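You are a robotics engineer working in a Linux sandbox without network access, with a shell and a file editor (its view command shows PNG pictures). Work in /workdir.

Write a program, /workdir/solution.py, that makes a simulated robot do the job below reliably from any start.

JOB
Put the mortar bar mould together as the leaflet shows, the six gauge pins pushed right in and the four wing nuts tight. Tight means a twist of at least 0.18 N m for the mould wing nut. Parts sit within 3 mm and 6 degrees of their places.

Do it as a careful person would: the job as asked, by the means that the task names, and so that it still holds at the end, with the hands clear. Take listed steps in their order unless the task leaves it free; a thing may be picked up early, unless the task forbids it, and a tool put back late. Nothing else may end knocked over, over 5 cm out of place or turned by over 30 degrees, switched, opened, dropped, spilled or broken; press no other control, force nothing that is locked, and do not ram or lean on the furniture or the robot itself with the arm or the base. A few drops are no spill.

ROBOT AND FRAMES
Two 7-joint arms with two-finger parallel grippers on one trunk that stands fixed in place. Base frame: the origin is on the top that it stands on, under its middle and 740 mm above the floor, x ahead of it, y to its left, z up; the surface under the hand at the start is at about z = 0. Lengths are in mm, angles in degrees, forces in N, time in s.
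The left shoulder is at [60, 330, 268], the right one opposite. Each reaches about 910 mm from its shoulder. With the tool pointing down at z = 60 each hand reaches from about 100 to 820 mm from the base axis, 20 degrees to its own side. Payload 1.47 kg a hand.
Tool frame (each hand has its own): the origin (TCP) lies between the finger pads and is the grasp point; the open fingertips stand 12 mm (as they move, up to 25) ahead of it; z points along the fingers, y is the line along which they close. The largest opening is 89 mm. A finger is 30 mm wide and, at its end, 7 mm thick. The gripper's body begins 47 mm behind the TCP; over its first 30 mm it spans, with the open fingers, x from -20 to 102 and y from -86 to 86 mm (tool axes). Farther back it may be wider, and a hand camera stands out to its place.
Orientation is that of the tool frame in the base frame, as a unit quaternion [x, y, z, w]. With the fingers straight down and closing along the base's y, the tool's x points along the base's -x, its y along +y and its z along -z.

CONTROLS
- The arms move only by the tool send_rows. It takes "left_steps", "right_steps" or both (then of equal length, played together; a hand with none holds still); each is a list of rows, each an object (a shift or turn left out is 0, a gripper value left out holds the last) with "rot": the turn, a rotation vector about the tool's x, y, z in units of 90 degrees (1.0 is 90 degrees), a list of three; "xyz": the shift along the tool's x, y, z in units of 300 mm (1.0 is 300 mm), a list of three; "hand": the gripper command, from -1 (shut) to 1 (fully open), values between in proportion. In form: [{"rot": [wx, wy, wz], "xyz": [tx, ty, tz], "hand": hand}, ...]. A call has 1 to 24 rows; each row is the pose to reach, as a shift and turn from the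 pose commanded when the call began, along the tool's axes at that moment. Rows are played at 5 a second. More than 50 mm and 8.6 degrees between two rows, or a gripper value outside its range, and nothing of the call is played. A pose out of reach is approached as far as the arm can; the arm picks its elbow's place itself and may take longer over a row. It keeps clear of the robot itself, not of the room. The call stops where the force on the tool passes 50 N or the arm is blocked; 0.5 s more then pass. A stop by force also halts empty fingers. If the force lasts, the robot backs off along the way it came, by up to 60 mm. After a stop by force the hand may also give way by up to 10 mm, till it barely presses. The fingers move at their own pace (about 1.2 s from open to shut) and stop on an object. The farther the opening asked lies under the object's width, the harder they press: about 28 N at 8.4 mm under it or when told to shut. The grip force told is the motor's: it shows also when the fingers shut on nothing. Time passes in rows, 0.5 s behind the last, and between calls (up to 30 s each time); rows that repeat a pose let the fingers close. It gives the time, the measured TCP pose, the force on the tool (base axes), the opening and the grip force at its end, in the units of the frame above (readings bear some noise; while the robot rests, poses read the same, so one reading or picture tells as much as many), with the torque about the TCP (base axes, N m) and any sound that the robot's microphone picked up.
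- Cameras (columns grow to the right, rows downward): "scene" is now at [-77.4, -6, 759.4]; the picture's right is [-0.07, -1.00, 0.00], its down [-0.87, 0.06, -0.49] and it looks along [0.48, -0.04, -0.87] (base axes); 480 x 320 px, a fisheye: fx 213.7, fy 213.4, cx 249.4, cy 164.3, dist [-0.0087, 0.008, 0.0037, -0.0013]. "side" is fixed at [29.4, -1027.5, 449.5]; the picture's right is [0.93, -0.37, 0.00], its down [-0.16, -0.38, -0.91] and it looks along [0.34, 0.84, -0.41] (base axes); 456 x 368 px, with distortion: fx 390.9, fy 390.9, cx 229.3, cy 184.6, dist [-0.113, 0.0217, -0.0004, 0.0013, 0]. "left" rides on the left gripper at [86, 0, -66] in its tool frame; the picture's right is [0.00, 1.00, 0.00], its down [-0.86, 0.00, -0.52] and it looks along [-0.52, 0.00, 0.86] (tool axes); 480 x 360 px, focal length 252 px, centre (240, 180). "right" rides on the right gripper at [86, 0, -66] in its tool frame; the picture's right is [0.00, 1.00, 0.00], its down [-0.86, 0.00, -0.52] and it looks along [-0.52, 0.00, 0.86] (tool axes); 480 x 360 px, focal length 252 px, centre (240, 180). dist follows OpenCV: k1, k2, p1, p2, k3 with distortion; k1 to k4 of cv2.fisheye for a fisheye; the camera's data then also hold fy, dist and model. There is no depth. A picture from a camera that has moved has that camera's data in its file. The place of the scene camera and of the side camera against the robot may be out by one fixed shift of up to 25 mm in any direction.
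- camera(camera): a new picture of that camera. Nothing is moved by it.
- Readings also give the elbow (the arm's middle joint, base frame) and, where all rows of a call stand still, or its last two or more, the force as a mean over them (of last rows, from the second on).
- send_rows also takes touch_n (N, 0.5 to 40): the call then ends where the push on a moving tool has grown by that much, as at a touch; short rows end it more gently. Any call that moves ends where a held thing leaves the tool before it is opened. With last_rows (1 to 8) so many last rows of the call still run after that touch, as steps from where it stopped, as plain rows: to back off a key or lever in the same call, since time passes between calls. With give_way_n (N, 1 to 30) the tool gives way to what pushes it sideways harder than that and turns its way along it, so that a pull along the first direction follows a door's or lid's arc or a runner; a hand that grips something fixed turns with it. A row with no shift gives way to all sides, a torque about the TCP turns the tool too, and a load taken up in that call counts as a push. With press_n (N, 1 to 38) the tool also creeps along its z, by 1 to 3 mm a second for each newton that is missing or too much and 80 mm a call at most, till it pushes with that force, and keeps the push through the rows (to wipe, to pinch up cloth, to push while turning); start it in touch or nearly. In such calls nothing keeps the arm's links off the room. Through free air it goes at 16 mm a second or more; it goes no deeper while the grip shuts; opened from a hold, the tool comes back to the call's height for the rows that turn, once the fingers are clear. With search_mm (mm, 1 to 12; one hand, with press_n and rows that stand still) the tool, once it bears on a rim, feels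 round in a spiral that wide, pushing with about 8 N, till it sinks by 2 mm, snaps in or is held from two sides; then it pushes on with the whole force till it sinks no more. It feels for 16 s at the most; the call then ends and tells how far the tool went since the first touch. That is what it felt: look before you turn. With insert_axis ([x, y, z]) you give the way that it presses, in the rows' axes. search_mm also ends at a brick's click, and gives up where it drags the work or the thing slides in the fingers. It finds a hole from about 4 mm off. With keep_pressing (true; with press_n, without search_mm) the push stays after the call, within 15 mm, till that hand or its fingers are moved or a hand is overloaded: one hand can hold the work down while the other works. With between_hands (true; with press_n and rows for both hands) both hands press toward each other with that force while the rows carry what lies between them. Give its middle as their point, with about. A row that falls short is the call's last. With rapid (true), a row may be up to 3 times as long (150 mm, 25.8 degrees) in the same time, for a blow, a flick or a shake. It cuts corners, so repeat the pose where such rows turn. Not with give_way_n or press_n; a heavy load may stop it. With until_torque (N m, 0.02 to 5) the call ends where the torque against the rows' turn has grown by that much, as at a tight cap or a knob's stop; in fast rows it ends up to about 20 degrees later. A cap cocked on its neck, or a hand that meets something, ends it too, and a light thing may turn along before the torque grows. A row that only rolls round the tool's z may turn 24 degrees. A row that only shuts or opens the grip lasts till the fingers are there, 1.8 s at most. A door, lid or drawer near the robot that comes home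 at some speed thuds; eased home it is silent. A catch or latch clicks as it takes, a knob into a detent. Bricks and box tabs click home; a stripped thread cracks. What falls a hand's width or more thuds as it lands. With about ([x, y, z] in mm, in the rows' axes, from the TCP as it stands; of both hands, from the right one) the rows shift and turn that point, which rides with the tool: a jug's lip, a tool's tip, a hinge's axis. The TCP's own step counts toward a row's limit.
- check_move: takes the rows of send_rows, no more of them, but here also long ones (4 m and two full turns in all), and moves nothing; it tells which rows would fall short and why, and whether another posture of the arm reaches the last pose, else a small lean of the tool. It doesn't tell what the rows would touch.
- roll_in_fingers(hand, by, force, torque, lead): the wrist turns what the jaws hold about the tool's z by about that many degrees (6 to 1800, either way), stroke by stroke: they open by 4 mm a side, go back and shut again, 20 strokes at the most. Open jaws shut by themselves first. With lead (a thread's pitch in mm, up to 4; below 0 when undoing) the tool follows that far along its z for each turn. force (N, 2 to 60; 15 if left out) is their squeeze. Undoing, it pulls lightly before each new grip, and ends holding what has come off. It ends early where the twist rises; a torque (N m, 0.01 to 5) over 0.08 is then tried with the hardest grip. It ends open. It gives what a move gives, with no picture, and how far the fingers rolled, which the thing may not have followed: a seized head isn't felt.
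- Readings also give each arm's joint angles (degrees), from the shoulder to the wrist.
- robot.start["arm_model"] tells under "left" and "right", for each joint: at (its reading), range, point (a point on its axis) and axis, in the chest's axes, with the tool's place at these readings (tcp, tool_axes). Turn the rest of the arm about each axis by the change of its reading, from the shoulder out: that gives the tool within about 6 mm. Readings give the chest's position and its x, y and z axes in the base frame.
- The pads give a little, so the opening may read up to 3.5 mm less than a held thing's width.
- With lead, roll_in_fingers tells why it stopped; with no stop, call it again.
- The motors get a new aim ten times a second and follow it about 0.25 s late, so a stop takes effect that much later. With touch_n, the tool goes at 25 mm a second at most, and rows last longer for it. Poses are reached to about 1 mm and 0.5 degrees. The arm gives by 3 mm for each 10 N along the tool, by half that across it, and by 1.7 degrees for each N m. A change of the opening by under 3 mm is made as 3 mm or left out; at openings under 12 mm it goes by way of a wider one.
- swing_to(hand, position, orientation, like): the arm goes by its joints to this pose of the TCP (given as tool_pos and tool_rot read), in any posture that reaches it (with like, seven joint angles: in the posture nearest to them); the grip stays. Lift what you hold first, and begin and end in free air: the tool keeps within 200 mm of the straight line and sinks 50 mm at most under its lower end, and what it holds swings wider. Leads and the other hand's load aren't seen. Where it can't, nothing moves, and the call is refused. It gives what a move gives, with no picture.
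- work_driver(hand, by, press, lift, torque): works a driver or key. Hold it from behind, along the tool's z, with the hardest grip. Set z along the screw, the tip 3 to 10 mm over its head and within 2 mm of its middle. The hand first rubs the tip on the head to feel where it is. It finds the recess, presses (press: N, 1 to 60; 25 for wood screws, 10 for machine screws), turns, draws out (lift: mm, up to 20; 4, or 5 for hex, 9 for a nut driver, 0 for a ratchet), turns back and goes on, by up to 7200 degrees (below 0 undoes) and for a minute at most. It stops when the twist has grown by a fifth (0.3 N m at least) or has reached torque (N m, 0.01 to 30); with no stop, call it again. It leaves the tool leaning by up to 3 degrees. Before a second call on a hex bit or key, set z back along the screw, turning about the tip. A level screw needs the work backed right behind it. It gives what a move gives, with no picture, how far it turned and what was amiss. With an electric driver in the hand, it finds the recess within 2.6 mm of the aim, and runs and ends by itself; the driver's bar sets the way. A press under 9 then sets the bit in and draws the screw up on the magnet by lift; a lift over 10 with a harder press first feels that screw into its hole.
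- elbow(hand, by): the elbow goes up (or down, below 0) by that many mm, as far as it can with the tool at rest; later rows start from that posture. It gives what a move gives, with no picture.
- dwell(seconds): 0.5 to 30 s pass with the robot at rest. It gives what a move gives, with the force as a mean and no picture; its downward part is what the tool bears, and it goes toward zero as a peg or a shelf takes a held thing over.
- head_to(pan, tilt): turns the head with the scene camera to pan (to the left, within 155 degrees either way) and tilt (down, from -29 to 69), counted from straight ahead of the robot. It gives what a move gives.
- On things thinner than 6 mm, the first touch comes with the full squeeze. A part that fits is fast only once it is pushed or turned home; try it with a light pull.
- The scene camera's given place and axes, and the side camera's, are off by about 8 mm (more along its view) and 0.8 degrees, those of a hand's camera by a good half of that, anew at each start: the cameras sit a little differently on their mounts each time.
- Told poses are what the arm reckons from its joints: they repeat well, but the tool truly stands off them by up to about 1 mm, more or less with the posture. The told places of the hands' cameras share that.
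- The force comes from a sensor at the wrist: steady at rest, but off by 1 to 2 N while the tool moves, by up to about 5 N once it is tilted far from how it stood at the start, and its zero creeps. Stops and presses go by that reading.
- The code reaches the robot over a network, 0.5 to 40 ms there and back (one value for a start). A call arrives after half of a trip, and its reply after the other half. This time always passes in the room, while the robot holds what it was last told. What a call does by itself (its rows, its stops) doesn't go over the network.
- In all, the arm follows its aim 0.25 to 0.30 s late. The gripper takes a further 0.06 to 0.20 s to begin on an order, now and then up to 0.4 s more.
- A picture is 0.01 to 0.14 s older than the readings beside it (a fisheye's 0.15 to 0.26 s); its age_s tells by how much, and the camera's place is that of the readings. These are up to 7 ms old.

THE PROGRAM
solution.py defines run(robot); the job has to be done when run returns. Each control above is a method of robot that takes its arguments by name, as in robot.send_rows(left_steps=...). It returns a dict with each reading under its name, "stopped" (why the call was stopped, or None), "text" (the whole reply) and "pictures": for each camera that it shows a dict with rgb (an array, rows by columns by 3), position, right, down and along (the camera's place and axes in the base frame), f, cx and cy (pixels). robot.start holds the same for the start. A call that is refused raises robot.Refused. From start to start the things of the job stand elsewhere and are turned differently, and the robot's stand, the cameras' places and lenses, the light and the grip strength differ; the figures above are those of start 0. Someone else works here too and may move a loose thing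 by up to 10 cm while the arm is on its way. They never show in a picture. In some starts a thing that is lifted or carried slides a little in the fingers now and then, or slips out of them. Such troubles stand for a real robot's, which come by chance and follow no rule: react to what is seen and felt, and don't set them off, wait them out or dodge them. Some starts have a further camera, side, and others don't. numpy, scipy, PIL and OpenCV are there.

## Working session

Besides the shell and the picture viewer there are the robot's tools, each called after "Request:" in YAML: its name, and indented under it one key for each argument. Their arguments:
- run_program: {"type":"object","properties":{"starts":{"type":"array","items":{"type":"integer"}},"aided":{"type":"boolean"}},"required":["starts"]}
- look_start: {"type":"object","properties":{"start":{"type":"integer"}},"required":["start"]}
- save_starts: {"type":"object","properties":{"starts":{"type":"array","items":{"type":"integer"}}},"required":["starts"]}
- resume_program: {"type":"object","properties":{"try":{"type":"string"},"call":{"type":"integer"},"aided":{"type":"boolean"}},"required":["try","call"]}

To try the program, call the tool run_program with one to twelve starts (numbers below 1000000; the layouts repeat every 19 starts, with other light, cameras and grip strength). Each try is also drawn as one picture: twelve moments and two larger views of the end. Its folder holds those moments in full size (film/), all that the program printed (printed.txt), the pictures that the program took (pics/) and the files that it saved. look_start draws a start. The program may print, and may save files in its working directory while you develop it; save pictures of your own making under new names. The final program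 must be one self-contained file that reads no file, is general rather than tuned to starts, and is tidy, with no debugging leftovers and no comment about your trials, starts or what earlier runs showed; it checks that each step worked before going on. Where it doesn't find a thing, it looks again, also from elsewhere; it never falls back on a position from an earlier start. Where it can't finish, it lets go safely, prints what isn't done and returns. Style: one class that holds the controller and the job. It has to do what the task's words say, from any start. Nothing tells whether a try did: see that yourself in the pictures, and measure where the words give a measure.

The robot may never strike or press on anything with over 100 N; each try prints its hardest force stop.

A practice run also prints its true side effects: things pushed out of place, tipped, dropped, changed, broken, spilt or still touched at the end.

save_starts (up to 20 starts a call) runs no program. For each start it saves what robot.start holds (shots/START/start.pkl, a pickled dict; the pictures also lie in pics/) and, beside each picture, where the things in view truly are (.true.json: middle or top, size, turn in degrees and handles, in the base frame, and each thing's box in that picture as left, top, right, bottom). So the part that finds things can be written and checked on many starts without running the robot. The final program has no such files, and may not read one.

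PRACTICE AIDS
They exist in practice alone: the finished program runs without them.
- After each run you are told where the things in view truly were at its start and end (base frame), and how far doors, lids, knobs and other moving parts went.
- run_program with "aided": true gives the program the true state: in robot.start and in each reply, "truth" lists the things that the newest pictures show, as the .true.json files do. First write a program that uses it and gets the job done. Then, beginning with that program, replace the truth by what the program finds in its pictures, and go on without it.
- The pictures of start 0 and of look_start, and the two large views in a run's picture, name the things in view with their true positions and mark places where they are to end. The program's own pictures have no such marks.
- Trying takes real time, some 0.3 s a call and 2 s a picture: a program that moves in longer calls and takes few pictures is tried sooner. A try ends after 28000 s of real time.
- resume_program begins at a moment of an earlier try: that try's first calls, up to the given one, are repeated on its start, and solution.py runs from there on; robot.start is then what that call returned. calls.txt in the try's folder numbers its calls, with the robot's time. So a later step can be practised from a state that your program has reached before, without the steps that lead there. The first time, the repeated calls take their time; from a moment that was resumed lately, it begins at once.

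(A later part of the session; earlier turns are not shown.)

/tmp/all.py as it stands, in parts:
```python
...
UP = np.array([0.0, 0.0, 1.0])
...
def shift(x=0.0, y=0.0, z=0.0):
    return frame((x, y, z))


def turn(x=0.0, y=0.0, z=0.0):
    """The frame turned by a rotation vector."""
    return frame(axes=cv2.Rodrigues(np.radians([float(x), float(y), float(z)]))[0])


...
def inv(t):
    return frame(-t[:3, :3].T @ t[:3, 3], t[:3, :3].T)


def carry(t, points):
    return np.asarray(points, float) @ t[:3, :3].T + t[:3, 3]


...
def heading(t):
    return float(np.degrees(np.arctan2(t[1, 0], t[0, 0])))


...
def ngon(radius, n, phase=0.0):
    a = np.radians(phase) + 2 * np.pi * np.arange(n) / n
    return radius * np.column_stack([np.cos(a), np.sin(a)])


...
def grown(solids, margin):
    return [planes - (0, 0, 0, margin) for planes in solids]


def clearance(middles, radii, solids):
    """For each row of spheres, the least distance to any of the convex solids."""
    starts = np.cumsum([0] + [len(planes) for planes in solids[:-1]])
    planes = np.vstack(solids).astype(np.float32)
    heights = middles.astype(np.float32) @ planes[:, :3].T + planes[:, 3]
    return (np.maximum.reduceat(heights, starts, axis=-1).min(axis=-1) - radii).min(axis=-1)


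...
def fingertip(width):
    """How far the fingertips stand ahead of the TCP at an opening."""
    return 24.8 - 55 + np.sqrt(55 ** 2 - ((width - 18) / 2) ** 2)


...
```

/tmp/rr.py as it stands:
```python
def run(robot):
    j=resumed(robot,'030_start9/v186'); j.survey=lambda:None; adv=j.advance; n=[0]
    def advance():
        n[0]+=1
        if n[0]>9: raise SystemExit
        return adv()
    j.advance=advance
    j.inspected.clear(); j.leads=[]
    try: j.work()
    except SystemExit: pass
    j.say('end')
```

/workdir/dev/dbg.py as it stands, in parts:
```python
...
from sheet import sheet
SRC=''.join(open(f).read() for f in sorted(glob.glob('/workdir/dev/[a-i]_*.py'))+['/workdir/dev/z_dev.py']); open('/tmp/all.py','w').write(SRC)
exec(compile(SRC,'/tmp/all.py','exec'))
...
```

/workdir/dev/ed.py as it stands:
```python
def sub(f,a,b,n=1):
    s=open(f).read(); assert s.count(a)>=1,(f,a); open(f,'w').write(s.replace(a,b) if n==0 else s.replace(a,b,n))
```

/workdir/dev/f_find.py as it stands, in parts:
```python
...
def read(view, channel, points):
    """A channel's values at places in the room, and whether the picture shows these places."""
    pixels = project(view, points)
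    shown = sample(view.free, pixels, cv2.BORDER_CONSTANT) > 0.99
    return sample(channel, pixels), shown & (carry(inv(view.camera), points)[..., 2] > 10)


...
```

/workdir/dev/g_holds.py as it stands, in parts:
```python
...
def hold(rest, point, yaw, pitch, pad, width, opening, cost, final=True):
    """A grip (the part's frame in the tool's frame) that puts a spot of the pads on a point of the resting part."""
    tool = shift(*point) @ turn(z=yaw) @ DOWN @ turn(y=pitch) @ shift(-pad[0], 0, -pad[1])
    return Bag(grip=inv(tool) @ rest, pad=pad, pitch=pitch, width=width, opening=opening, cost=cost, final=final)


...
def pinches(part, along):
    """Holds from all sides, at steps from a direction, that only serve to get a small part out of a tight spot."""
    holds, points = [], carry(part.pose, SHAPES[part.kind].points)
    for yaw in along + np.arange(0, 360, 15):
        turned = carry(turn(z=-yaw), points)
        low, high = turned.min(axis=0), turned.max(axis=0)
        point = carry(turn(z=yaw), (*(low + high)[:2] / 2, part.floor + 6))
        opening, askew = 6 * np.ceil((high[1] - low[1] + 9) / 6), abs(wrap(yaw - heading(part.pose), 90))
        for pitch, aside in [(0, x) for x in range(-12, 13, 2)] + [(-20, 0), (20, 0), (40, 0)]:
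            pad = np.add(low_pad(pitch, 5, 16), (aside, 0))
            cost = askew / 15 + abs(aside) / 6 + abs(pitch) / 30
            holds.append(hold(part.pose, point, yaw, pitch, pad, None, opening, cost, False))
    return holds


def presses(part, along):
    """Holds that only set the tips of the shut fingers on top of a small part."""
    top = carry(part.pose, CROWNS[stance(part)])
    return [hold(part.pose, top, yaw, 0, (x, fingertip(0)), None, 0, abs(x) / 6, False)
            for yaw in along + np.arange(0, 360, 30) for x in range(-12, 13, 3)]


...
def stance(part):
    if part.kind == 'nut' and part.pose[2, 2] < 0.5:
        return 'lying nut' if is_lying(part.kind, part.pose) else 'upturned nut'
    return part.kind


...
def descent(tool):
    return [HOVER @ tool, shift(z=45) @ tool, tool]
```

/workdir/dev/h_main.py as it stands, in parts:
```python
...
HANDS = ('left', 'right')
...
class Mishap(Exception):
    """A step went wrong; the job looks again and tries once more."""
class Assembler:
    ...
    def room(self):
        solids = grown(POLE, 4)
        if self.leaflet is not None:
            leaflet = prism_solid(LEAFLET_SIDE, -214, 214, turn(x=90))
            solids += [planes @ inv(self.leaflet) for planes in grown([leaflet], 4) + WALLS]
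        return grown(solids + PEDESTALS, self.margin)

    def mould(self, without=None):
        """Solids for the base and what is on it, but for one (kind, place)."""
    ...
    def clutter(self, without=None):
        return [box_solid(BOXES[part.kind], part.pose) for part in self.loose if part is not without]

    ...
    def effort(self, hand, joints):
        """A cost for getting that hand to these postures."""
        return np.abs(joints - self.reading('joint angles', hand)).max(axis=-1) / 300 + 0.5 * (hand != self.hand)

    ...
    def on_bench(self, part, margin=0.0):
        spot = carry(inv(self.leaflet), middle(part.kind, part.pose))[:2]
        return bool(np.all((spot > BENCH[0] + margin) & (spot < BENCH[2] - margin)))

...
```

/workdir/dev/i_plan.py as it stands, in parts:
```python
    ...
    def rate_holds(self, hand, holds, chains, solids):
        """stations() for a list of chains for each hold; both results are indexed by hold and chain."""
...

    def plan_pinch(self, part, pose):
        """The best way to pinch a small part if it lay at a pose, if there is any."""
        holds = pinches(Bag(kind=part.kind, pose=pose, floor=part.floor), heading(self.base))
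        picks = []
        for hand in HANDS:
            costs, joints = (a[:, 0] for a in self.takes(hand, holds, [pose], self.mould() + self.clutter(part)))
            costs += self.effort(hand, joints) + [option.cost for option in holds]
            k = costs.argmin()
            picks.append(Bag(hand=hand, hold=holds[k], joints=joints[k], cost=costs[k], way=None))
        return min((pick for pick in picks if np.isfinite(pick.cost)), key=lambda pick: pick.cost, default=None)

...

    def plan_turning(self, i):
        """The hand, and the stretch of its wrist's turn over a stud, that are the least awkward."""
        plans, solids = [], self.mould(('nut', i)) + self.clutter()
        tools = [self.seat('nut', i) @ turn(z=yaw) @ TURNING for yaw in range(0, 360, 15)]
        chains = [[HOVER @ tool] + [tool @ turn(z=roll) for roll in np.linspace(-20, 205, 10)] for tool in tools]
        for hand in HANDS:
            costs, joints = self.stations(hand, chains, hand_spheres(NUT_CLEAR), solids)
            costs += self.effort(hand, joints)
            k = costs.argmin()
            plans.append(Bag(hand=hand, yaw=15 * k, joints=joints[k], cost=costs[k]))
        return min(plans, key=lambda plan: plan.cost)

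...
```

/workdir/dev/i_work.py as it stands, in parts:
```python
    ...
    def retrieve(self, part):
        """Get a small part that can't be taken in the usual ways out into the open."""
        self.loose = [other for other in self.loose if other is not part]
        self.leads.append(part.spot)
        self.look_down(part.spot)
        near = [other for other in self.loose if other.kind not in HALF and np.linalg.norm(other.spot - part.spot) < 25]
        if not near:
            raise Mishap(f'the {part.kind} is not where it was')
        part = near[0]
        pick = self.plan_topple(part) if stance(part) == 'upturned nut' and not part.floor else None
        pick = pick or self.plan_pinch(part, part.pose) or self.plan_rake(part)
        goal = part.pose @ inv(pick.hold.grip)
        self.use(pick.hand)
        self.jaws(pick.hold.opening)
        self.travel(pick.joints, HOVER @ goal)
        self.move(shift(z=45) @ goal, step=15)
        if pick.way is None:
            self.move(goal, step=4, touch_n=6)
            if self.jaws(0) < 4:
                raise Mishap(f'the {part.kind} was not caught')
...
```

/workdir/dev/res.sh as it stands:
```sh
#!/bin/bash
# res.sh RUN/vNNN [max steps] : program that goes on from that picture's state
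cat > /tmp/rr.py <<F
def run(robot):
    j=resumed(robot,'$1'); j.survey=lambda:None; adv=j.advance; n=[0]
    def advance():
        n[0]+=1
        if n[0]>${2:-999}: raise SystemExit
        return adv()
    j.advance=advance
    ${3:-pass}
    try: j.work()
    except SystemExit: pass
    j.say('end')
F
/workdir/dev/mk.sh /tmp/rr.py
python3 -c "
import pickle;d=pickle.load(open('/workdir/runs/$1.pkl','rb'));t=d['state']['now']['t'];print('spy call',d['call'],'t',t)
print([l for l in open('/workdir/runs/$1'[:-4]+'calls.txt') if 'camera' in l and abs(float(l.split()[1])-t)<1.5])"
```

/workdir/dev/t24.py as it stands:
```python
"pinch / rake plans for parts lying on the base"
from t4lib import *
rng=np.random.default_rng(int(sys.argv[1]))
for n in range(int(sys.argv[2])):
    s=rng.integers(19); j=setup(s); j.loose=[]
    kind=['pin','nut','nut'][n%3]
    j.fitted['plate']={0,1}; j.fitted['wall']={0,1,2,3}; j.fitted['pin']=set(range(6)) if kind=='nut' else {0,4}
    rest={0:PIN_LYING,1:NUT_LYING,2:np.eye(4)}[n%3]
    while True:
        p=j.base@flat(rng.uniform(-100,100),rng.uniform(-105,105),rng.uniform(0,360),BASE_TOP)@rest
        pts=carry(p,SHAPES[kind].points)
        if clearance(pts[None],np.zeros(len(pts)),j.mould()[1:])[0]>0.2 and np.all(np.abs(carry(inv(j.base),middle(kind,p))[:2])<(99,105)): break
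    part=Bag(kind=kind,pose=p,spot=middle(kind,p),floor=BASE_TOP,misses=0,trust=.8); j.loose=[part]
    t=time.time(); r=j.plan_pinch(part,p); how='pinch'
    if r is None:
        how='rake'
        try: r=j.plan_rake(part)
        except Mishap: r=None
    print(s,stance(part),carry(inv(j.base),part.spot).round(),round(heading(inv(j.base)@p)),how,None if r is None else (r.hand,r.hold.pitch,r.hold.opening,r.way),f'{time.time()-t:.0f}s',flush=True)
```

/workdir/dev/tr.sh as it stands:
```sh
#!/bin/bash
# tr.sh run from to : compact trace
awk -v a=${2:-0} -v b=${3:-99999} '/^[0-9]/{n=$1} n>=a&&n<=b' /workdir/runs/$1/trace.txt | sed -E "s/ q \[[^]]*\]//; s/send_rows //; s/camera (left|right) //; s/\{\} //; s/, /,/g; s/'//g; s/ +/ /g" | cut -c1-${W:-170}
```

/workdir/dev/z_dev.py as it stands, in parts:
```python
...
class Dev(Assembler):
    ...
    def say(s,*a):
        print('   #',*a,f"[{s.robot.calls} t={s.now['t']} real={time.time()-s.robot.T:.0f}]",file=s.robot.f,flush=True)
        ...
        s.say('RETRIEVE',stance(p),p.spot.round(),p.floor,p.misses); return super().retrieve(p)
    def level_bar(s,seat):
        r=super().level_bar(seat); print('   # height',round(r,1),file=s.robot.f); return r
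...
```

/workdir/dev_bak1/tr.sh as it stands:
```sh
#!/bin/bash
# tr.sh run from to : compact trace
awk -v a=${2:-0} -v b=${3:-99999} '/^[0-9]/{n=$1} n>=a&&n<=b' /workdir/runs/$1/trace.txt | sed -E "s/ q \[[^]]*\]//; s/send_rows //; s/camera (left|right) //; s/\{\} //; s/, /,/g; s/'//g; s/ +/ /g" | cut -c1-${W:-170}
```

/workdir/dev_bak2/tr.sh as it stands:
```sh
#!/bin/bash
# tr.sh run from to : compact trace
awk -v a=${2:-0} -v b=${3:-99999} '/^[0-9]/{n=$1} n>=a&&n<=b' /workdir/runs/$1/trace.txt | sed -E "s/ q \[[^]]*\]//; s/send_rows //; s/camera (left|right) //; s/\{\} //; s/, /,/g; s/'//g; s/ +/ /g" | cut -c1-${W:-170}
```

```bash
cd /workdir/dev; W=170 ./tr.sh 038_start9 15 95 | grep -v -E "# mould|search|look_down" | sed -E 's/ T \[[^]]*\]//' | head -100
```

```text
 # RETRIEVE pin [342. 33. 7.] 0.0 0 [15 t=1492.8 real=13]
16 swing_to right 0 t 1494.9 [358.3,-75.8,224.0] F [-0.1,-0.5,0.3] w 87.6 0.0 
17 swing_to right 0 t 1496.6 [326.3,33.7,191.2] F [-0.3,-0.4,0.0] w 87.6 0.0 
18 right 1 t 1497.3 [326.7,33.5,191.3] F [-0.3,-0.4,0.0] w 87.6 0.0 
20 right 1 t 1500.0 [326.7,33.5,191.2] F [-0.2,-0.4,0.0] w 29.6 0.1 
21 swing_to right 0 t 1505.7 [337.5,38.9,129.2] F [-0.6,-0.1,-0.2] w 29.6 0.1 
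22 right 4 t 1507.0 [337.5,38.6,74.6] F [-0.6,-0.2,0.2] w 29.6 0.0 
23 right 12 {touch_n: 6} t 1510.0 [337.4,39.5,30.6] F [-1.4,-1.2,3.8] w 29.6 0.0 
24 right 1 t 1511.3 [336.2,40.4,31.8] F [-3.2,0.5,5.2] w 12.7 27.4 
25 right 6 {touch_n: 12} t 1513.0 [329.6,43.9,34.5] F [0.8,0.8,4.9] w 6.1 26.2 
26 right 7 t 1514.2 [328.1,42.0,82.1] F [-0.3,-0.1,0.2] w 0.0 22.8 stopped in row 4 (right hand): the held thing left the tool; the commanded pose is n
 # MISHAP Mishap(the pin slipped out of the fingers) [advance,fit_next,retrieve,retrieve,take_up,move,glide,play,check_load]
27 right 1 t 1515.3 [328.1,42.1,82.2] F [-0.5,0.0,-0.1] w 12.0 0.1 
28 right 7 {touch_n: 20} t 1517.2 [328.2,42.8,116.1] F [-0.1,-0.7,0.0] w 12.0 0.1 
29 right 1 t 1519.3 [328.3,42.7,115.8] F [-0.1,-0.7,0.2] w 88.0 0.1 
30 swing_to right 0 t 1520.6 [434.4,41.3,135.5] F [-0.7,0.0,0.6] w 88.0 0.0 
31 right 1 t 1521.3 [434.1,41.5,135.1] F [-0.5,0.1,0.4] w 88.0 0.0 
33 swing_to right 0 t 1523.8 [358.4,175.2,249.1] F [-0.4,0.3,0.5] w 88.0 0.0 
35 swing_to right 0 t 1525.3 [321.1,90.1,225.2] F [-0.1,-0.3,0.1] w 88.0 0.2 
 # RETRIEVE pin [337. 48. 7.] 0.0 0 [36 t=1525.3 real=53]
37 swing_to right 0 t 1526.9 [293.3,124.6,169.7] F [-0.6,-0.2,-0.1] w 88.0 0.0 
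38 right 1 t 1527.6 [293.6,124.2,169.9] F [-0.6,0.0,0.1] w 88.0 0.0 
40 right 1 t 1530.4 [293.6,124.2,169.9] F [-0.6,0.0,0.2] w 48.1 0.0 
41 swing_to right 0 t 1532.8 [336.3,47.0,125.5] F [-0.7,-0.3,0.1] w 48.1 0.0 
42 right 4 t 1534.1 [336.3,47.5,71.2] F [-0.3,0.3,0.2] w 48.1 0.1 
43 right 12 {touch_n: 6} t 1537.0 [336.4,47.0,32.6] F [-0.6,-0.9,0.9] w 48.1 0.1 stopped in row 12 (right hand): the force on the tool changed by as 
 # MISHAP Mishap("a move was cut short: stopped in row 12 (right hand): the force on the tool changed by as much as was asked; the commanded pose now lies on th [advance,
44 right 1 t 1538.2 [336.4,47.0,32.6] F [-0.2,-0.2,0.2] w 60.0 0.0 
45 right 16 {touch_n: 20} t 1541.9 [336.1,46.7,111.3] F [-0.5,-0.1,-0.1] w 60.0 0.0 
 # RETRIEVE pin [338. 49. 7.] 0.0 0 [45 t=1541.9 real=73]
46 right 1 t 1544.9 [336.0,46.7,111.0] F [-0.3,-0.1,0.0] w 88.0 0.0 
47 swing_to right 0 t 1546.4 [283.2,49.2,143.6] F [-0.4,-0.2,0.2] w 88.0 0.1 
48 right 1 t 1547.1 [283.4,49.2,143.8] F [-0.4,-0.2,0.3] w 88.0 0.1 
50 right 1 t 1549.5 [283.3,49.5,143.7] F [-0.5,-0.1,0.5] w 48.1 0.1 
51 swing_to right 0 t 1550.9 [335.3,47.2,125.8] F [-0.4,-0.3,0.1] w 48.1 0.0 
52 right 4 t 1552.2 [334.4,46.7,70.8] F [-0.5,-0.2,0.1] w 48.1 0.1 
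53 right 12 {touch_n: 6} t 1555.3 [334.7,47.0,31.2] F [-1.6,-0.8,1.0] w 48.1 0.1 stopped in row 12 (right hand): the force on the tool changed by as 
 # MISHAP Mishap("a move was cut short: stopped in row 12 (right hand): the force on the tool changed by as much as was asked; the commanded pose now lies on th [advance,
54 right 1 t 1556.5 [334.6,46.9,31.2] F [-0.9,-0.4,0.4] w 60.0 0.2 
55 right 17 {touch_n: 20} t 1560.4 [334.4,47.0,110.9] F [-0.1,-0.4,-0.2] w 60.0 0.0 
 # RETRIEVE pin [338. 49. 7.] 0.0 0 [55 t=1560.4 real=88]
56 right 1 t 1563.1 [334.4,47.0,110.8] F [-0.1,-0.5,-0.3] w 88.0 0.1 
57 swing_to right 0 t 1565.0 [290.4,76.7,144.2] F [-0.1,-0.1,0.3] w 88.0 0.2 
58 right 1 t 1565.7 [290.4,76.7,144.3] F [-0.2,-0.1,0.1] w 88.0 0.1 
60 right 1 t 1568.1 [290.4,76.7,144.3] F [-0.3,0.0,0.2] w 48.1 0.0 
61 swing_to right 0 t 1570.0 [334.5,46.7,125.7] F [-0.2,-0.3,0.1] w 48.5 0.1 
62 right 4 t 1571.3 [334.3,46.7,71.0] F [-0.3,-0.3,0.2] w 48.1 0.0 
63 right 12 {touch_n: 6} t 1574.4 [334.3,46.7,31.0] F [-0.2,-0.5,0.7] w 48.1 0.0 stopped in row 12 (right hand): the force on the tool changed by as m
 # MISHAP Mishap("a move was cut short: stopped in row 12 (right hand): the force on the tool changed by as much as was asked; the commanded pose now lies on th [advance,
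64 right 1 t 1575.6 [334.2,46.7,31.0] F [0.0,-0.5,0.3] w 60.0 0.1 
65 right 17 {touch_n: 20} t 1579.5 [334.3,46.9,111.7] F [-0.6,-0.7,-0.1] w 60.0 0.1 
 # RETRIEVE pin [338. 49. 7.] 0.0 0 [65 t=1579.5 real=109]
66 right 1 t 1582.4 [334.3,46.9,111.4] F [-0.8,-0.7,-0.1] w 88.0 0.1 
67 swing_to right 0 t 1583.8 [282.9,48.7,143.6] F [-0.4,0.2,0.2] w 88.0 0.1 
68 right 1 t 1584.6 [283.0,48.7,143.4] F [-0.4,0.0,0.2] w 88.0 0.1 
70 right 1 t 1587.0 [283.0,48.7,143.4] F [-0.3,-0.1,0.1] w 48.1 0.0 
71 swing_to right 0 t 1588.5 [333.8,46.8,125.4] F [-0.7,-0.3,0.5] w 48.5 0.0 
72 right 4 t 1589.8 [333.9,46.6,70.5] F [-0.6,-0.5,0.2] w 48.1 0.1 
73 right 12 {touch_n: 6} t 1592.9 [333.9,46.9,30.7] F [-1.7,-1.0,0.9] w 48.1 0.1 stopped in row 12 (right hand): the force on the tool changed by as 
 # MISHAP Mishap("a move was cut short: stopped in row 12 (right hand): the force on the tool changed by as much as was asked; the commanded pose now lies on th [advance,
74 right 1 t 1594.0 [333.9,46.9,30.7] F [-0.9,-0.3,0.4] w 60.0 0.0 
75 right 17 {touch_n: 20} t 1598.0 [334.4,47.0,110.8] F [-0.6,-0.8,-0.3] w 60.0 0.0 
 # RETRIEVE pin [338. 49. 7.] 0.0 0 [75 t=1598.0 real=127]
76 right 1 t 1601.0 [334.3,46.9,111.5] F [-0.7,-0.6,-0.1] w 88.0 0.2 
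77 swing_to right 0 t 1602.5 [283.0,48.6,143.9] F [-0.3,-0.2,-0.2] w 88.0 0.0 
78 right 1 t 1603.2 [282.9,49.3,143.9] F [-0.3,0.0,-0.1] w 88.0 0.1 
80 right 1 t 1605.6 [282.9,49.3,143.9] F [-0.3,-0.1,-0.2] w 48.1 0.0 
81 swing_to right 0 t 1607.0 [334.2,47.0,125.7] F [-0.2,-0.3,-0.1] w 48.1 0.2 
82 right 4 t 1608.4 [334.3,46.7,70.3] F [-0.3,-0.2,-0.2] w 48.1 0.0 
83 right 12 {touch_n: 6} t 1611.5 [334.9,47.1,32.0] F [-1.2,-0.8,1.7] w 48.1 0.1 stopped in row 12 (right hand): the force on the tool changed by as m
 # MISHAP Mishap("a move was cut short: stopped in row 12 (right hand): the force on the tool changed by as much as was asked; the commanded pose now lies on th [advance,
84 right 1 t 1612.6 [334.9,47.1,32.1] F [-0.4,-0.3,0.5] w 60.0 0.0 
85 right 16 {touch_n: 20} t 1616.3 [335.0,46.8,111.4] F [-0.5,-0.4,0.0] w 60.4 0.1 
 # RETRIEVE pin [338. 49. 7.] 0.0 0 [85 t=1616.3 real=147]
86 right 1 t 1619.5 [335.0,46.8,111.1] F [-0.6,-0.4,-0.1] w 88.0 0.1 
87 swing_to right 0 t 1621.0 [282.5,49.2,144.0] F [-0.5,-0.5,0.2] w 88.3 0.0 
88 right 1 t 1621.7 [283.0,49.2,144.0] F [-0.5,-0.4,0.2] w 88.3 0.0 
90 right 1 t 1624.2 [283.0,49.2,143.9] F [-0.6,-0.6,0.2] w 48.5 0.0 
91 swing_to right 0 t 1625.7 [334.4,47.2,125.3] F [-0.3,-0.4,0.1] w 48.5 0.0 
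92 right 4 t 1627.0 [334.6,46.6,70.7] F [-0.4,-0.3,0.7] w 48.5 0.1 
93 right 12 {touch_n: 6} t 1630.0 [334.4,46.9,31.4] F [-1.3,0.2,0.4] w 48.5 0.1 stopped in row 12 (right hand): the force on the tool changed by as m
 # MISHAP Mishap("a move was cut short: stopped in row 12 (right hand): the force on the tool changed by as much as was asked; the commanded pose now lies on th [advance,
94 right 1 t 1631.2 [334.4,46.8,31.4] F [-0.7,-0.3,0.1] w 60.0 0.0 
95 right 16 {touch_n: 20} t 1634.9 [334.2,46.8,111.1] F [-0.6,-0.4,0.3] w 60.4 0.0 
 # end [95 t=1634.9 real=164]
```

```bash
cd /workdir/dev; python3 - <<'E'
from ed import sub
sub('g_holds.py',"""        point = carry(turn(z=yaw), (*(low + high)[:2] / 2, part.floor + 6))
""","""        heavy = carry(turn(z=-yaw) @ part.pose, (-8, 0, 0) if part.kind == 'pin' else (0, 0, 9))
        point = carry(turn(z=yaw), (heavy[0], (low[1] + high[1]) / 2, part.floor + 6))
""")
s=open('i_plan.py').read()
a=s.index("    def plan_pinch"); b=s.index("    def plan_turning")
s=s[:a]+'''    def choose(self, holds, chains, solids):
        """The best of some holds, each with its chain of tool poses, if any is possible; a little left to chance."""
        picks = []
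        for hand in HANDS:
            costs, joints = (a[:, 0] for a in self.rate_holds(hand, holds, np.array(chains)[:, None], solids))
            costs += self.effort(hand, joints) + [option.cost for option in holds] + self.dice.uniform(0, 1, len(holds))
            k = costs.argmin()
            picks.append(Bag(hand=hand, hold=holds[k], joints=joints[k], cost=costs[k], way=None))
        return min((pick for pick in picks if np.isfinite(pick.cost)), key=lambda pick: pick.cost, default=None)

    def plan_pinch(self, part, way=np.zeros(3)):
        """A way to pinch a small part where it lies, or where it would lie after a shift."""
        pose = shift(*way) @ part.pose
        holds = pinches(Bag(kind=part.kind, pose=pose, floor=part.floor), heading(self.base))
        solids = self.mould()[:1] + grown(self.mould()[1:] + self.clutter(part), 1)
        return self.choose(holds, [descent(pose @ inv(option.grip)) for option in holds], solids)

    def plan_stroke(self, part, holds, way, **options):
        """A way to bring the shut fingers to one of some holds, and from there sideways."""
        tools = [part.pose @ inv(option.grip) for option in holds]
        chains = [descent(tool) + [shift(*way / 2) @ tool] + descent(shift(*way) @ tool)[::-1] for tool in tools]
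        stroke = self.choose(holds, chains, self.mould() + self.clutter(part))
        return stroke and Bag(**{**vars(stroke), 'way': way}, options=options)

    def plan_topple(self, part):
        """A way to push over a nut that stands on its wings."""
        way = self.dice.choice((-32, 32)) * part.pose[:3, 1]
        holds = [hold(part.pose, part.spot + 3 * UP - 0.6 * way, heading(part.pose) + yaw, pitch,
                      (0, fingertip(0)), None, 0, abs(pitch) / 20) for yaw in (0, 180) for pitch in (0, 20, -20)]
        return self.plan_stroke(part, holds, way, touch_n=6)

    def plan_rake(self, part):
        """A way to draw a small part under the fingertips from a corner to where there is room to pinch it."""
        solids = self.mould()[bool(part.floor):] + self.clutter(part) + self.room()
        ways = np.vstack([ngon(30, 8), ngon(55, 8)]) @ self.base[:3, :2].T
        space = clearance(part.spot + np.linspace(0, ways, 12)[:, :, None], np.zeros(1), solids)
        merit = np.minimum(space[-1], 60) - np.linalg.norm(ways, axis=1) / 5 + self.dice.uniform(0, 3, len(ways))
        for k in np.argsort(-merit):
            stays = self.on_bench(Bag(kind=part.kind, pose=shift(*ways[k]) @ part.pose), 20)
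            if stays and space[:, k].min() > min(space[0, k], 16) - 1 and self.plan_pinch(part, ways[k]):
                stroke = self.plan_stroke(part, presses(part, heading(self.base)), ways[k], press_n=5)
                if stroke:
                    return stroke
        return None

    def plan_retrieval(self, part):
        plans = [self.plan_pinch, self.plan_rake]
        if self.dice.uniform() < (0.15 if part.floor else 0.75):
            plans.reverse()
        for plan in [self.plan_topple] * (stance(part) == 'upturned nut' and not part.floor) + plans:
            pick = plan(part)
            if pick:
                return pick
        raise Mishap(f'the {part.kind} cannot be got at')

'''+s[b:]
open('i_plan.py','w').write(s)
sub('i_work.py',"""        pick = self.plan_topple(part) if stance(part) == 'upturned nut' and not part.floor else None
        pick = pick or self.plan_pinch(part, part.pose) or self.plan_rake(part)
""","""        pick = self.plan_retrieval(part)
""")
sub('z_dev.py',"    def level_bar(","""    def plan_retrieval(s,p):
        r=super().plan_retrieval(p); s.say('HOW',stance(p),p.spot.round(),r.hand,r.hold.pitch,r.hold.opening,np.round(r.hold.pad),r.way); return r
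    def level_bar(""")
s=open('t24.py').read()
s=s[:s.index("    t=time.time()")]+"""    t=time.time()
    try: r=j.plan_retrieval(part)
    except Mishap: r=None
    print(s,stance(part),carry(inv(j.base),part.spot).round(),round(heading(inv(j.base)@p)),None if r is None else (r.hand,r.hold.pitch,float(r.hold.opening),r.way),f'{time.time()-t:.0f}s',flush=True)
"""
s=s.replace("j.loose=[]\n","j.loose=[]; j.say=lambda *a:0\n")
open('t24.py','w').write(s)
E
timeout 500 python3 t24.py 2 24; ./res.sh 030_start9/v186 9 "j.inspected.clear(); j.leads=[]"
```

```text
15 pin [ 1. 88. 19.] -90 ('left', 0, 54.0, None) 1s
4 lying nut [ -41. -103.   18.] -62 ('left', 0, 36.0, None) 0s
9 nut [-36. -95.  22.] 140 ('left', 0, 0.0, array([-39.56,  38.21,   0.  ])) 3s
2 pin [-23.   5.  19.] 2 ('left', 0, 54.0, None) 0s
16 lying nut [ 23. -45.  18.] -33 ('left', 0, 48.0, None) 0s
2 nut [13. 57. 22.] 23 None 1s
15 pin [77. 63. 19.] 19 ('left', 0, 54.0, None) 0s
3 lying nut [42. 50. 18.] -10 ('left', 0, 0.0, array([-29.71,   4.18,   0.  ])) 1s
14 nut [ 4. 37. 22.] 178 None 1s
5 pin [61. 46. 19.] -33 ('right', 0, 0.0, array([28.37,  9.77,  0.  ])) 1s
18 lying nut [ 47. -49.  18.] 4 ('left', 0, 0.0, array([  4.18, -29.71,   0.  ])) 1s
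5 nut [-51.   6.  22.] 153 ('right', 0, 0.0, array([-28.37,  -9.77,   0.  ])) 1s
16 pin [-12. -45.  19.] 151 ('left', 0, 54.0, None) 0s
12 lying nut [-47.  49.  18.] 21 ('right', 0, 0.0, array([-13.62,  26.73,   0.  ])) 1s
17 nut [ -57. -100.   22.] 116 ('left', 0, 24.0, None) 0s
5 pin [  5. -39.  19.] 163 ('right', 0, 54.0, None) 0s
8 lying nut [-25. 103.  18.] -95 ('left', 0, 36.0, None) 0s
13 nut [  26. -103.   22.] 70 ('left', 0, 24.0, None) 0s
2 pin [-30.  52.  19.] 9 ('left', 0, 54.0, None) 0s
0 lying nut [ 46. -46.  18.] -69 ('left', 0, 0.0, array([ -4.18, -29.71,   0.  ])) 1s
17 nut [-19.   4.  22.] 170 ('left', 0, 48.0, None) 0s
7 pin [-1. -7. 19.] -154 ('left', 0, 54.0, None) 0s
14 lying nut [ 35. -47.  18.] -27 ('left', 0, 0.0, array([30.,  0.,  0.])) 1s
0 nut [56. -3. 22.] -53 None 1s
spy call 837 t 1476.0
['836 1476.0 s camera\n']
```

```bash
cd /workdir/dev; ls; wc -l *.py | tail -50; cat mk.sh res.sh
```

```text
a_geom.py
b_shape.py
c_fit.py
d_arm.py
dbg.py
e1.py
e2.py
e3.py
e4.py
e5.py
e6.py
e7.py
e_parts.py
ed.py
f_find.py
g_holds.py
h_main.py
i_plan.py
i_see.py
i_work.py
i_xfit.py
i_yjob.py
leaf.npy
leaflets.pkl
lib0.py
lib1.py
m1.py
m10.py
m2.py
m3.py
m4.py
m5.py
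m6.py
m7.py
m8.py
m9.py
mk.sh
o1.txt
o2.txt
r1.py
r2.py
r3.py
r4.py
r5.py
r6.py
r7.py
r8.py
r9.py
res.sh
rf.py
sheet.py
t1.py
t10.py
t11.py
t12.py
t13.py
t14.py
t15.py
t16.py
t17.py
t18.py
t19.py
t2.py
t20.py
t21.py
t22.py
t23.py
t24.py
t25.py
t26.py
t27.py
t3.py
t4.py
t4lib.py
t5.py
t6.py
t7.py
t8.py
t9.py
tr.sh
v.py
w.py
w2.py
x.py
z_dev.py
    12 m5.py
     5 m6.py
    19 m7.py
    22 m8.py
    14 m9.py
     7 r1.py
     8 r2.py
    19 r3.py
    25 r4.py
    24 r5.py
     9 r6.py
    17 r7.py
    15 r8.py
    29 r9.py
     2 rf.py
    17 sheet.py
    14 t1.py
    14 t10.py
    10 t11.py
    15 t12.py
    13 t13.py
    25 t14.py
    17 t15.py
    14 t16.py
    10 t17.py
    17 t18.py
    14 t19.py
    16 t2.py
    15 t20.py
    20 t21.py
    12 t22.py
    14 t23.py
    17 t24.py
    17 t25.py
    12 t26.py
    12 t27.py
    10 t3.py
    43 t4.py
    14 t4lib.py
    19 t5.py
     9 t6.py
     6 t7.py
    12 t8.py
    12 t9.py
    19 v.py
    12 w.py
    12 w2.py
    11 x.py
    88 z_dev.py
  3647 total
#!/bin/bash
cd /workdir/dev; cat a_geom.py b_shape.py c_fit.py d_arm.py e_parts.py f_find.py g_*.py h_main.py i_*.py z_dev.py $1 > ../solution.py 2>/dev/null
python3 -c "import ast;ast.parse(open('/workdir/solution.py').read())"
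#!/bin/bash
# res.sh RUN/vNNN [max steps] : program that goes on from that picture's state
cat > /tmp/rr.py <<F
def run(robot):
    j=resumed(robot,'$1'); j.survey=lambda:None; adv=j.advance; n=[0]
    def advance():
        n[0]+=1
        if n[0]>${2:-999}: raise SystemExit
        return adv()
    j.advance=advance
    ${3:-pass}
    try: j.work()
    except SystemExit: pass
    j.say('end')
F
/workdir/dev/mk.sh /tmp/rr.py
python3 -c "
import pickle;d=pickle.load(open('/workdir/runs/$1.pkl','rb'));t=d['state']['now']['t'];print('spy call',d['call'],'t',t)
print([l for l in open('/workdir/runs/$1'[:-4]+'calls.txt') if 'camera' in l and abs(float(l.split()[1])-t)<1.5])"
```

```bash
cd /workdir/dev; wc -l a_geom.py b_shape.py c_fit.py d_arm.py e_parts.py f_find.py g_*.py h_main.py i_*.py z_dev.py; cat a_geom.py b_shape.py c_fit.py
```

```text
    82 a_geom.py
    78 b_shape.py
    92 c_fit.py
   117 d_arm.py
   205 e_parts.py
   344 f_find.py
   124 g_holds.py
   484 h_main.py
   234 i_plan.py
   147 i_see.py
   167 i_work.py
   212 i_xfit.py
   139 i_yjob.py
    88 z_dev.py
  2513 total
"""Assemble the mortar bar mould: end plates, walls, gauge pins and wing nuts, in the leaflet's order."""
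import copy
import itertools
from types import SimpleNamespace as Bag

import cv2
import numpy as np
from scipy import ndimage
from scipy.spatial.transform import Rotation

# ---------------------------------------------------------------- frames (4 x 4, mm and degrees)

UP = np.array([0.0, 0.0, 1.0])


def unit(v):
    v = np.asarray(v, float)
    return v / np.maximum(np.linalg.norm(v, axis=-1, keepdims=True), 1e-9)


def wrap(angle, period=360.0):
    return (angle + period / 2) % period - period / 2


def frame(origin=(0, 0, 0), axes=None):
    t = np.eye(4)
    t[:3, 3] = origin
    if axes is not None:
        t[:3, :3] = axes
    return t


def shift(x=0.0, y=0.0, z=0.0):
    return frame((x, y, z))


def turn(x=0.0, y=0.0, z=0.0):
    """The frame turned by a rotation vector."""
    return frame(axes=cv2.Rodrigues(np.radians([float(x), float(y), float(z)]))[0])


def nudge(v):
    """A small shift and turn, given as six numbers."""
    return shift(*v[:3]) @ turn(*v[3:])


def flat(x, y, yaw, z=0.0):
    return shift(x, y, z) @ turn(z=yaw)


def inv(t):
    return frame(-t[:3, :3].T @ t[:3, 3], t[:3, :3].T)


def carry(t, points):
    return np.asarray(points, float) @ t[:3, :3].T + t[:3, 3]


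def rotvec(t):
    return Rotation.from_matrix(t[:3, :3]).as_rotvec(degrees=True)


def heading(t):
    return float(np.degrees(np.arctan2(t[1, 0], t[0, 0])))


def gap(a, b):
    return float(np.linalg.norm(a[:3, 3] - b[:3, 3]))


def swing_angle(a, b):
    return float(np.linalg.norm(rotvec(inv(a) @ b)))


def blend(a, b, share):
    t = a @ turn(*(share * rotvec(inv(a) @ b)))
    t[:3, 3] = a[:3, 3] + share * (b[:3, 3] - a[:3, 3])
    return t


DOWN = turn(x=180)

# ---------------------------------------------------------------- shapes: edges to look for, solids that hide them

def shape(lines=(), solids=(), rods=(), step=3.0, least=1):
    """lines: straight edges; solids: convex bodies as planes; rods: (end, end, radius) with an outline."""
    points, tangents, owner = [np.zeros((0, 3))], [np.zeros((0, 3))], [np.zeros(0, int)]
    for i, (a, b) in enumerate(lines):
        a, b = np.array(a, float), np.array(b, float)
        length = np.linalg.norm(b - a)
        n = int(round(max(1, length / step, min(least, length))))
        points.append(a + np.outer((np.arange(n) + 0.5) / n, b - a))
        tangents.append(np.tile(unit(b - a), (n, 1)))
        owner.append(np.full(n, i))
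    return Bag(points=np.vstack(points), tangents=np.vstack(tangents), owner=np.concatenate(owner),
               solids=list(solids), rods=list(rods), step=step)


def loop(corners):
    return list(zip(corners, np.roll(corners, -1, axis=0)))


def ngon(radius, n, phase=0.0):
    a = np.radians(phase) + 2 * np.pi * np.arange(n) / n
    return radius * np.column_stack([np.cos(a), np.sin(a)])


def rect(x0, x1, y0, y1):
    return np.array([(x0, y0), (x1, y0), (x1, y1), (x0, y1)], float)


def lift(outline, z, t=np.eye(4)):
    return carry(t, np.column_stack([outline, np.full(len(outline), z)]))


def prism_lines(outline, z0, z1, t=np.eye(4)):
    low, high = lift(outline, z0, t), lift(outline, z1, t)
    return loop(low) + loop(high) + list(zip(low, high))


def prism_solid(outline, z0, z1, t=np.eye(4)):
    """The planes (inside: n.p + d < 0) of a convex, anticlockwise outline drawn out along z."""
    side = np.roll(outline, -1, axis=0) - outline
    normals = unit(np.column_stack([side[:, 1], -side[:, 0], np.zeros(len(side))]))
    planes = np.column_stack([normals, -np.sum(normals[:, :2] * outline, axis=1)])
    return np.vstack([planes, (0, 0, 1, -z1), (0, 0, -1, z0)]) @ inv(t)


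def placed_solids(body, t):
    back = inv(t)
    return [planes @ back for planes in body.solids]


def hidden(points, eye, solids, margin=-0.25):
    """Which points have one of the solids (grown by margin) between them and the eye."""
    result = np.zeros(len(points), bool)
    for planes in solids:
        start = points @ planes[:, :3].T + planes[:, 3] - margin
        rate = (eye - points) @ planes[:, :3].T
        cut = -start / np.where(np.abs(rate) < 1e-9, 1e-9, rate)
        enter = np.where(rate < 0, cut, 0.0).max(axis=1)
        leave = np.where(rate >= 0, cut, 1.0).min(axis=1)
        result |= np.maximum(enter, 0.0) < np.minimum(leave, 1.0)
    return result


def outline_samples(body, eye):
    """The body's edge points and directions, with the outlines of its rods as seen from eye."""
    points, tangents, owner = [body.points], [body.tangents], [body.owner]
    for i, (a, b, radius) in enumerate(body.rods):
        a, b = np.array(a, float), np.array(b, float)
        n = max(2, int(round(np.linalg.norm(b - a) / body.step)))
        axis = a + np.outer((np.arange(n) + 0.5) / n, b - a)
        side = unit(np.cross(b - a, eye - a)) * radius
        for k, sign in enumerate((1, -1)):
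            points.append(axis + sign * side)
            tangents.append(np.tile(unit(b - a), (n, 1)))
            owner.append(np.full(n, 10000 + 2 * i + k))
    return np.vstack(points), np.vstack(tangents), np.concatenate(owner)

# ---------------------------------------------------------------- pictures and fitting shapes to them

def project(view, points, camera=None):
    local = carry(inv(view.camera if camera is None else camera), points)
    depth = np.maximum(local[..., 2:], 1e-3)
    if view.dist is None:
        return local[..., :2] / depth * view.f + view.centre
    radius = np.maximum(np.linalg.norm(local[..., :2], axis=-1, keepdims=True), 1e-9)
    angle = np.arctan2(radius, local[..., 2:])
    bent = angle * (1 + sum(k * angle ** (2 * i + 2) for i, k in enumerate(view.dist)))
    return local[..., :2] / radius * bent * view.f + view.centre


def on_plane(view, pixels, z):
    """Where the rays of a hand camera's pixels meet a level plane."""
    pixels = np.asarray(pixels, float)
    rays = np.concatenate([(pixels - view.centre) / view.f, np.ones(pixels.shape[:-1] + (1,))], axis=-1)
    rays = rays @ view.camera[:3, :3].T
    return view.camera[:3, 3] + rays * (z - view.camera[2, 3]) / np.minimum(rays[..., 2:], -1e-3)


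def sample(image, pixels, border=cv2.BORDER_REPLICATE):
    """Bilinear values of an image at an array of pixel places."""
    places = np.clip(pixels, -999, 9999).astype(np.float32).reshape(-1, 2)
    count = len(places)
    places = np.vstack([places, np.zeros((-count % 256 or 256 * (count == 0), 2), np.float32)])
    values = cv2.remap(image, places.reshape(-1, 256, 2), None, cv2.INTER_LINEAR, borderMode=border)
    return values.reshape((-1,) + image.shape[2:])[:count].reshape(pixels.shape[:-1] + image.shape[2:])


def seen_edges(view, body, local, blockers=(), own=False):
    """The edge samples of a body at local (in the camera's frame) that nothing hides."""
    eye = inv(local)[:3, 3]
    points, tangents, owner = outline_samples(body, eye)
    keep = ~hidden(points, eye, body.solids) & (carry(local, points)[:, 2] > 15)
    keep &= ~hidden(carry(local, points), np.zeros(3), blockers, margin=0.6)
    pixels = project(view, carry(local, points), np.eye(4))
    along = project(view, carry(local, points + tangents), np.eye(4)) - pixels
    keep &= np.all((pixels > 2) & (pixels < np.array(view.image.shape[1::-1]) - 3), axis=1)
    keep &= np.linalg.norm(along, axis=1) > 0.25 * view.f[0] / np.maximum(carry(local, points)[:, 2], 1)
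    if not own:
        keep &= sample(view.free, pixels) > 0.99
    along = unit(along[keep])
    return Bag(points=points[keep], pixels=pixels[keep], along=along, tangents=tangents[keep],
               across=along[:, ::-1] * (1, -1))


def find_edges(view, edges, reach):
    """For each edge sample: how far across it the picture's edge lies (px), and that edge's contrast."""
    offsets = np.arange(-reach - 1, reach + 1.01, 0.5)
    places = edges.pixels[:, None] + offsets[None, :, None] * edges.across[:, None]
    profile = sum(sample(view.image, places + k * edges.along[:, None]) for k in (-1, 0, 1)) / 3
    slope = np.linalg.norm(profile[:, 2:] - profile[:, :-2], axis=2) / np.sqrt(3)
    offsets = offsets[1:-1]
    left, middle, right = slope[:, :-2], slope[:, 1:-1], slope[:, 2:]
    merit = np.where((middle >= left) & (middle > right), np.sqrt(middle), 0.0)
    merit *= np.exp(-0.5 * (offsets[1:-1] / (0.7 * reach)) ** 2)
    best = merit.argmax(axis=1)
    rows = np.arange(len(best))
    a, b, c = left[rows, best], middle[rows, best], right[rows, best]
    found = offsets[1:-1][best] + 0.25 * np.clip((a - c) / np.minimum(a - 2 * b + c, -1e-6), -1, 1)
    return found, np.where(merit[rows, best] > 0, b, 0.0)


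def fit(layout, spread, reaches=(6, 4, 3, 2, 1.5)):
    """Find the numbers x (near 0, within about spread) that lay shapes onto the edges in pictures.

    layout(x) lists (view, shape, its frame as seen from the camera, solids in the way, is it the hand itself).
    """
    spread = np.asarray(spread, float)
    x = np.zeros(len(spread))
    for reach in reaches:
        items = layout(x)
        moved = [layout(x + 0.02 * step) for step in np.eye(len(x))]
        jacobian, miss, weight = [], [], []
        for i, (view, body, local, blockers, own) in enumerate(items):
            edges = seen_edges(view, body, local, blockers, own)
            found, contrast = find_edges(view, edges, reach)
            columns = [project(view, carry(m[i][2], edges.points), np.eye(4)) - edges.pixels for m in moved]
            jacobian.append(np.sum(np.array(columns) * edges.across, axis=2).T / 0.02)
            miss.append(found)
            weight.append(np.clip((contrast - 1.5) / 6, 0, 1))
        jacobian, miss, weight = np.vstack(jacobian), np.concatenate(miss), np.concatenate(weight)
        step = np.zeros(len(x))
        for scale in (1.0, 0.6, 0.4, 0.3):
            w = weight / (1 + ((miss - jacobian @ step) / (scale * reach)) ** 2) ** 2
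            normal = jacobian.T @ (jacobian * w[:, None]) + np.diag(1 / spread ** 2)
            step = np.linalg.solve(normal, jacobian.T @ (w * miss) - x / spread ** 2)
        x = x + step
    support = float(np.sum(weight * (np.abs(miss - jacobian @ step) < 0.9)))
    return Bag(x=x, count=len(miss), evidence=support - 0.4 * len(miss), score=support / max(len(miss), 10))
```

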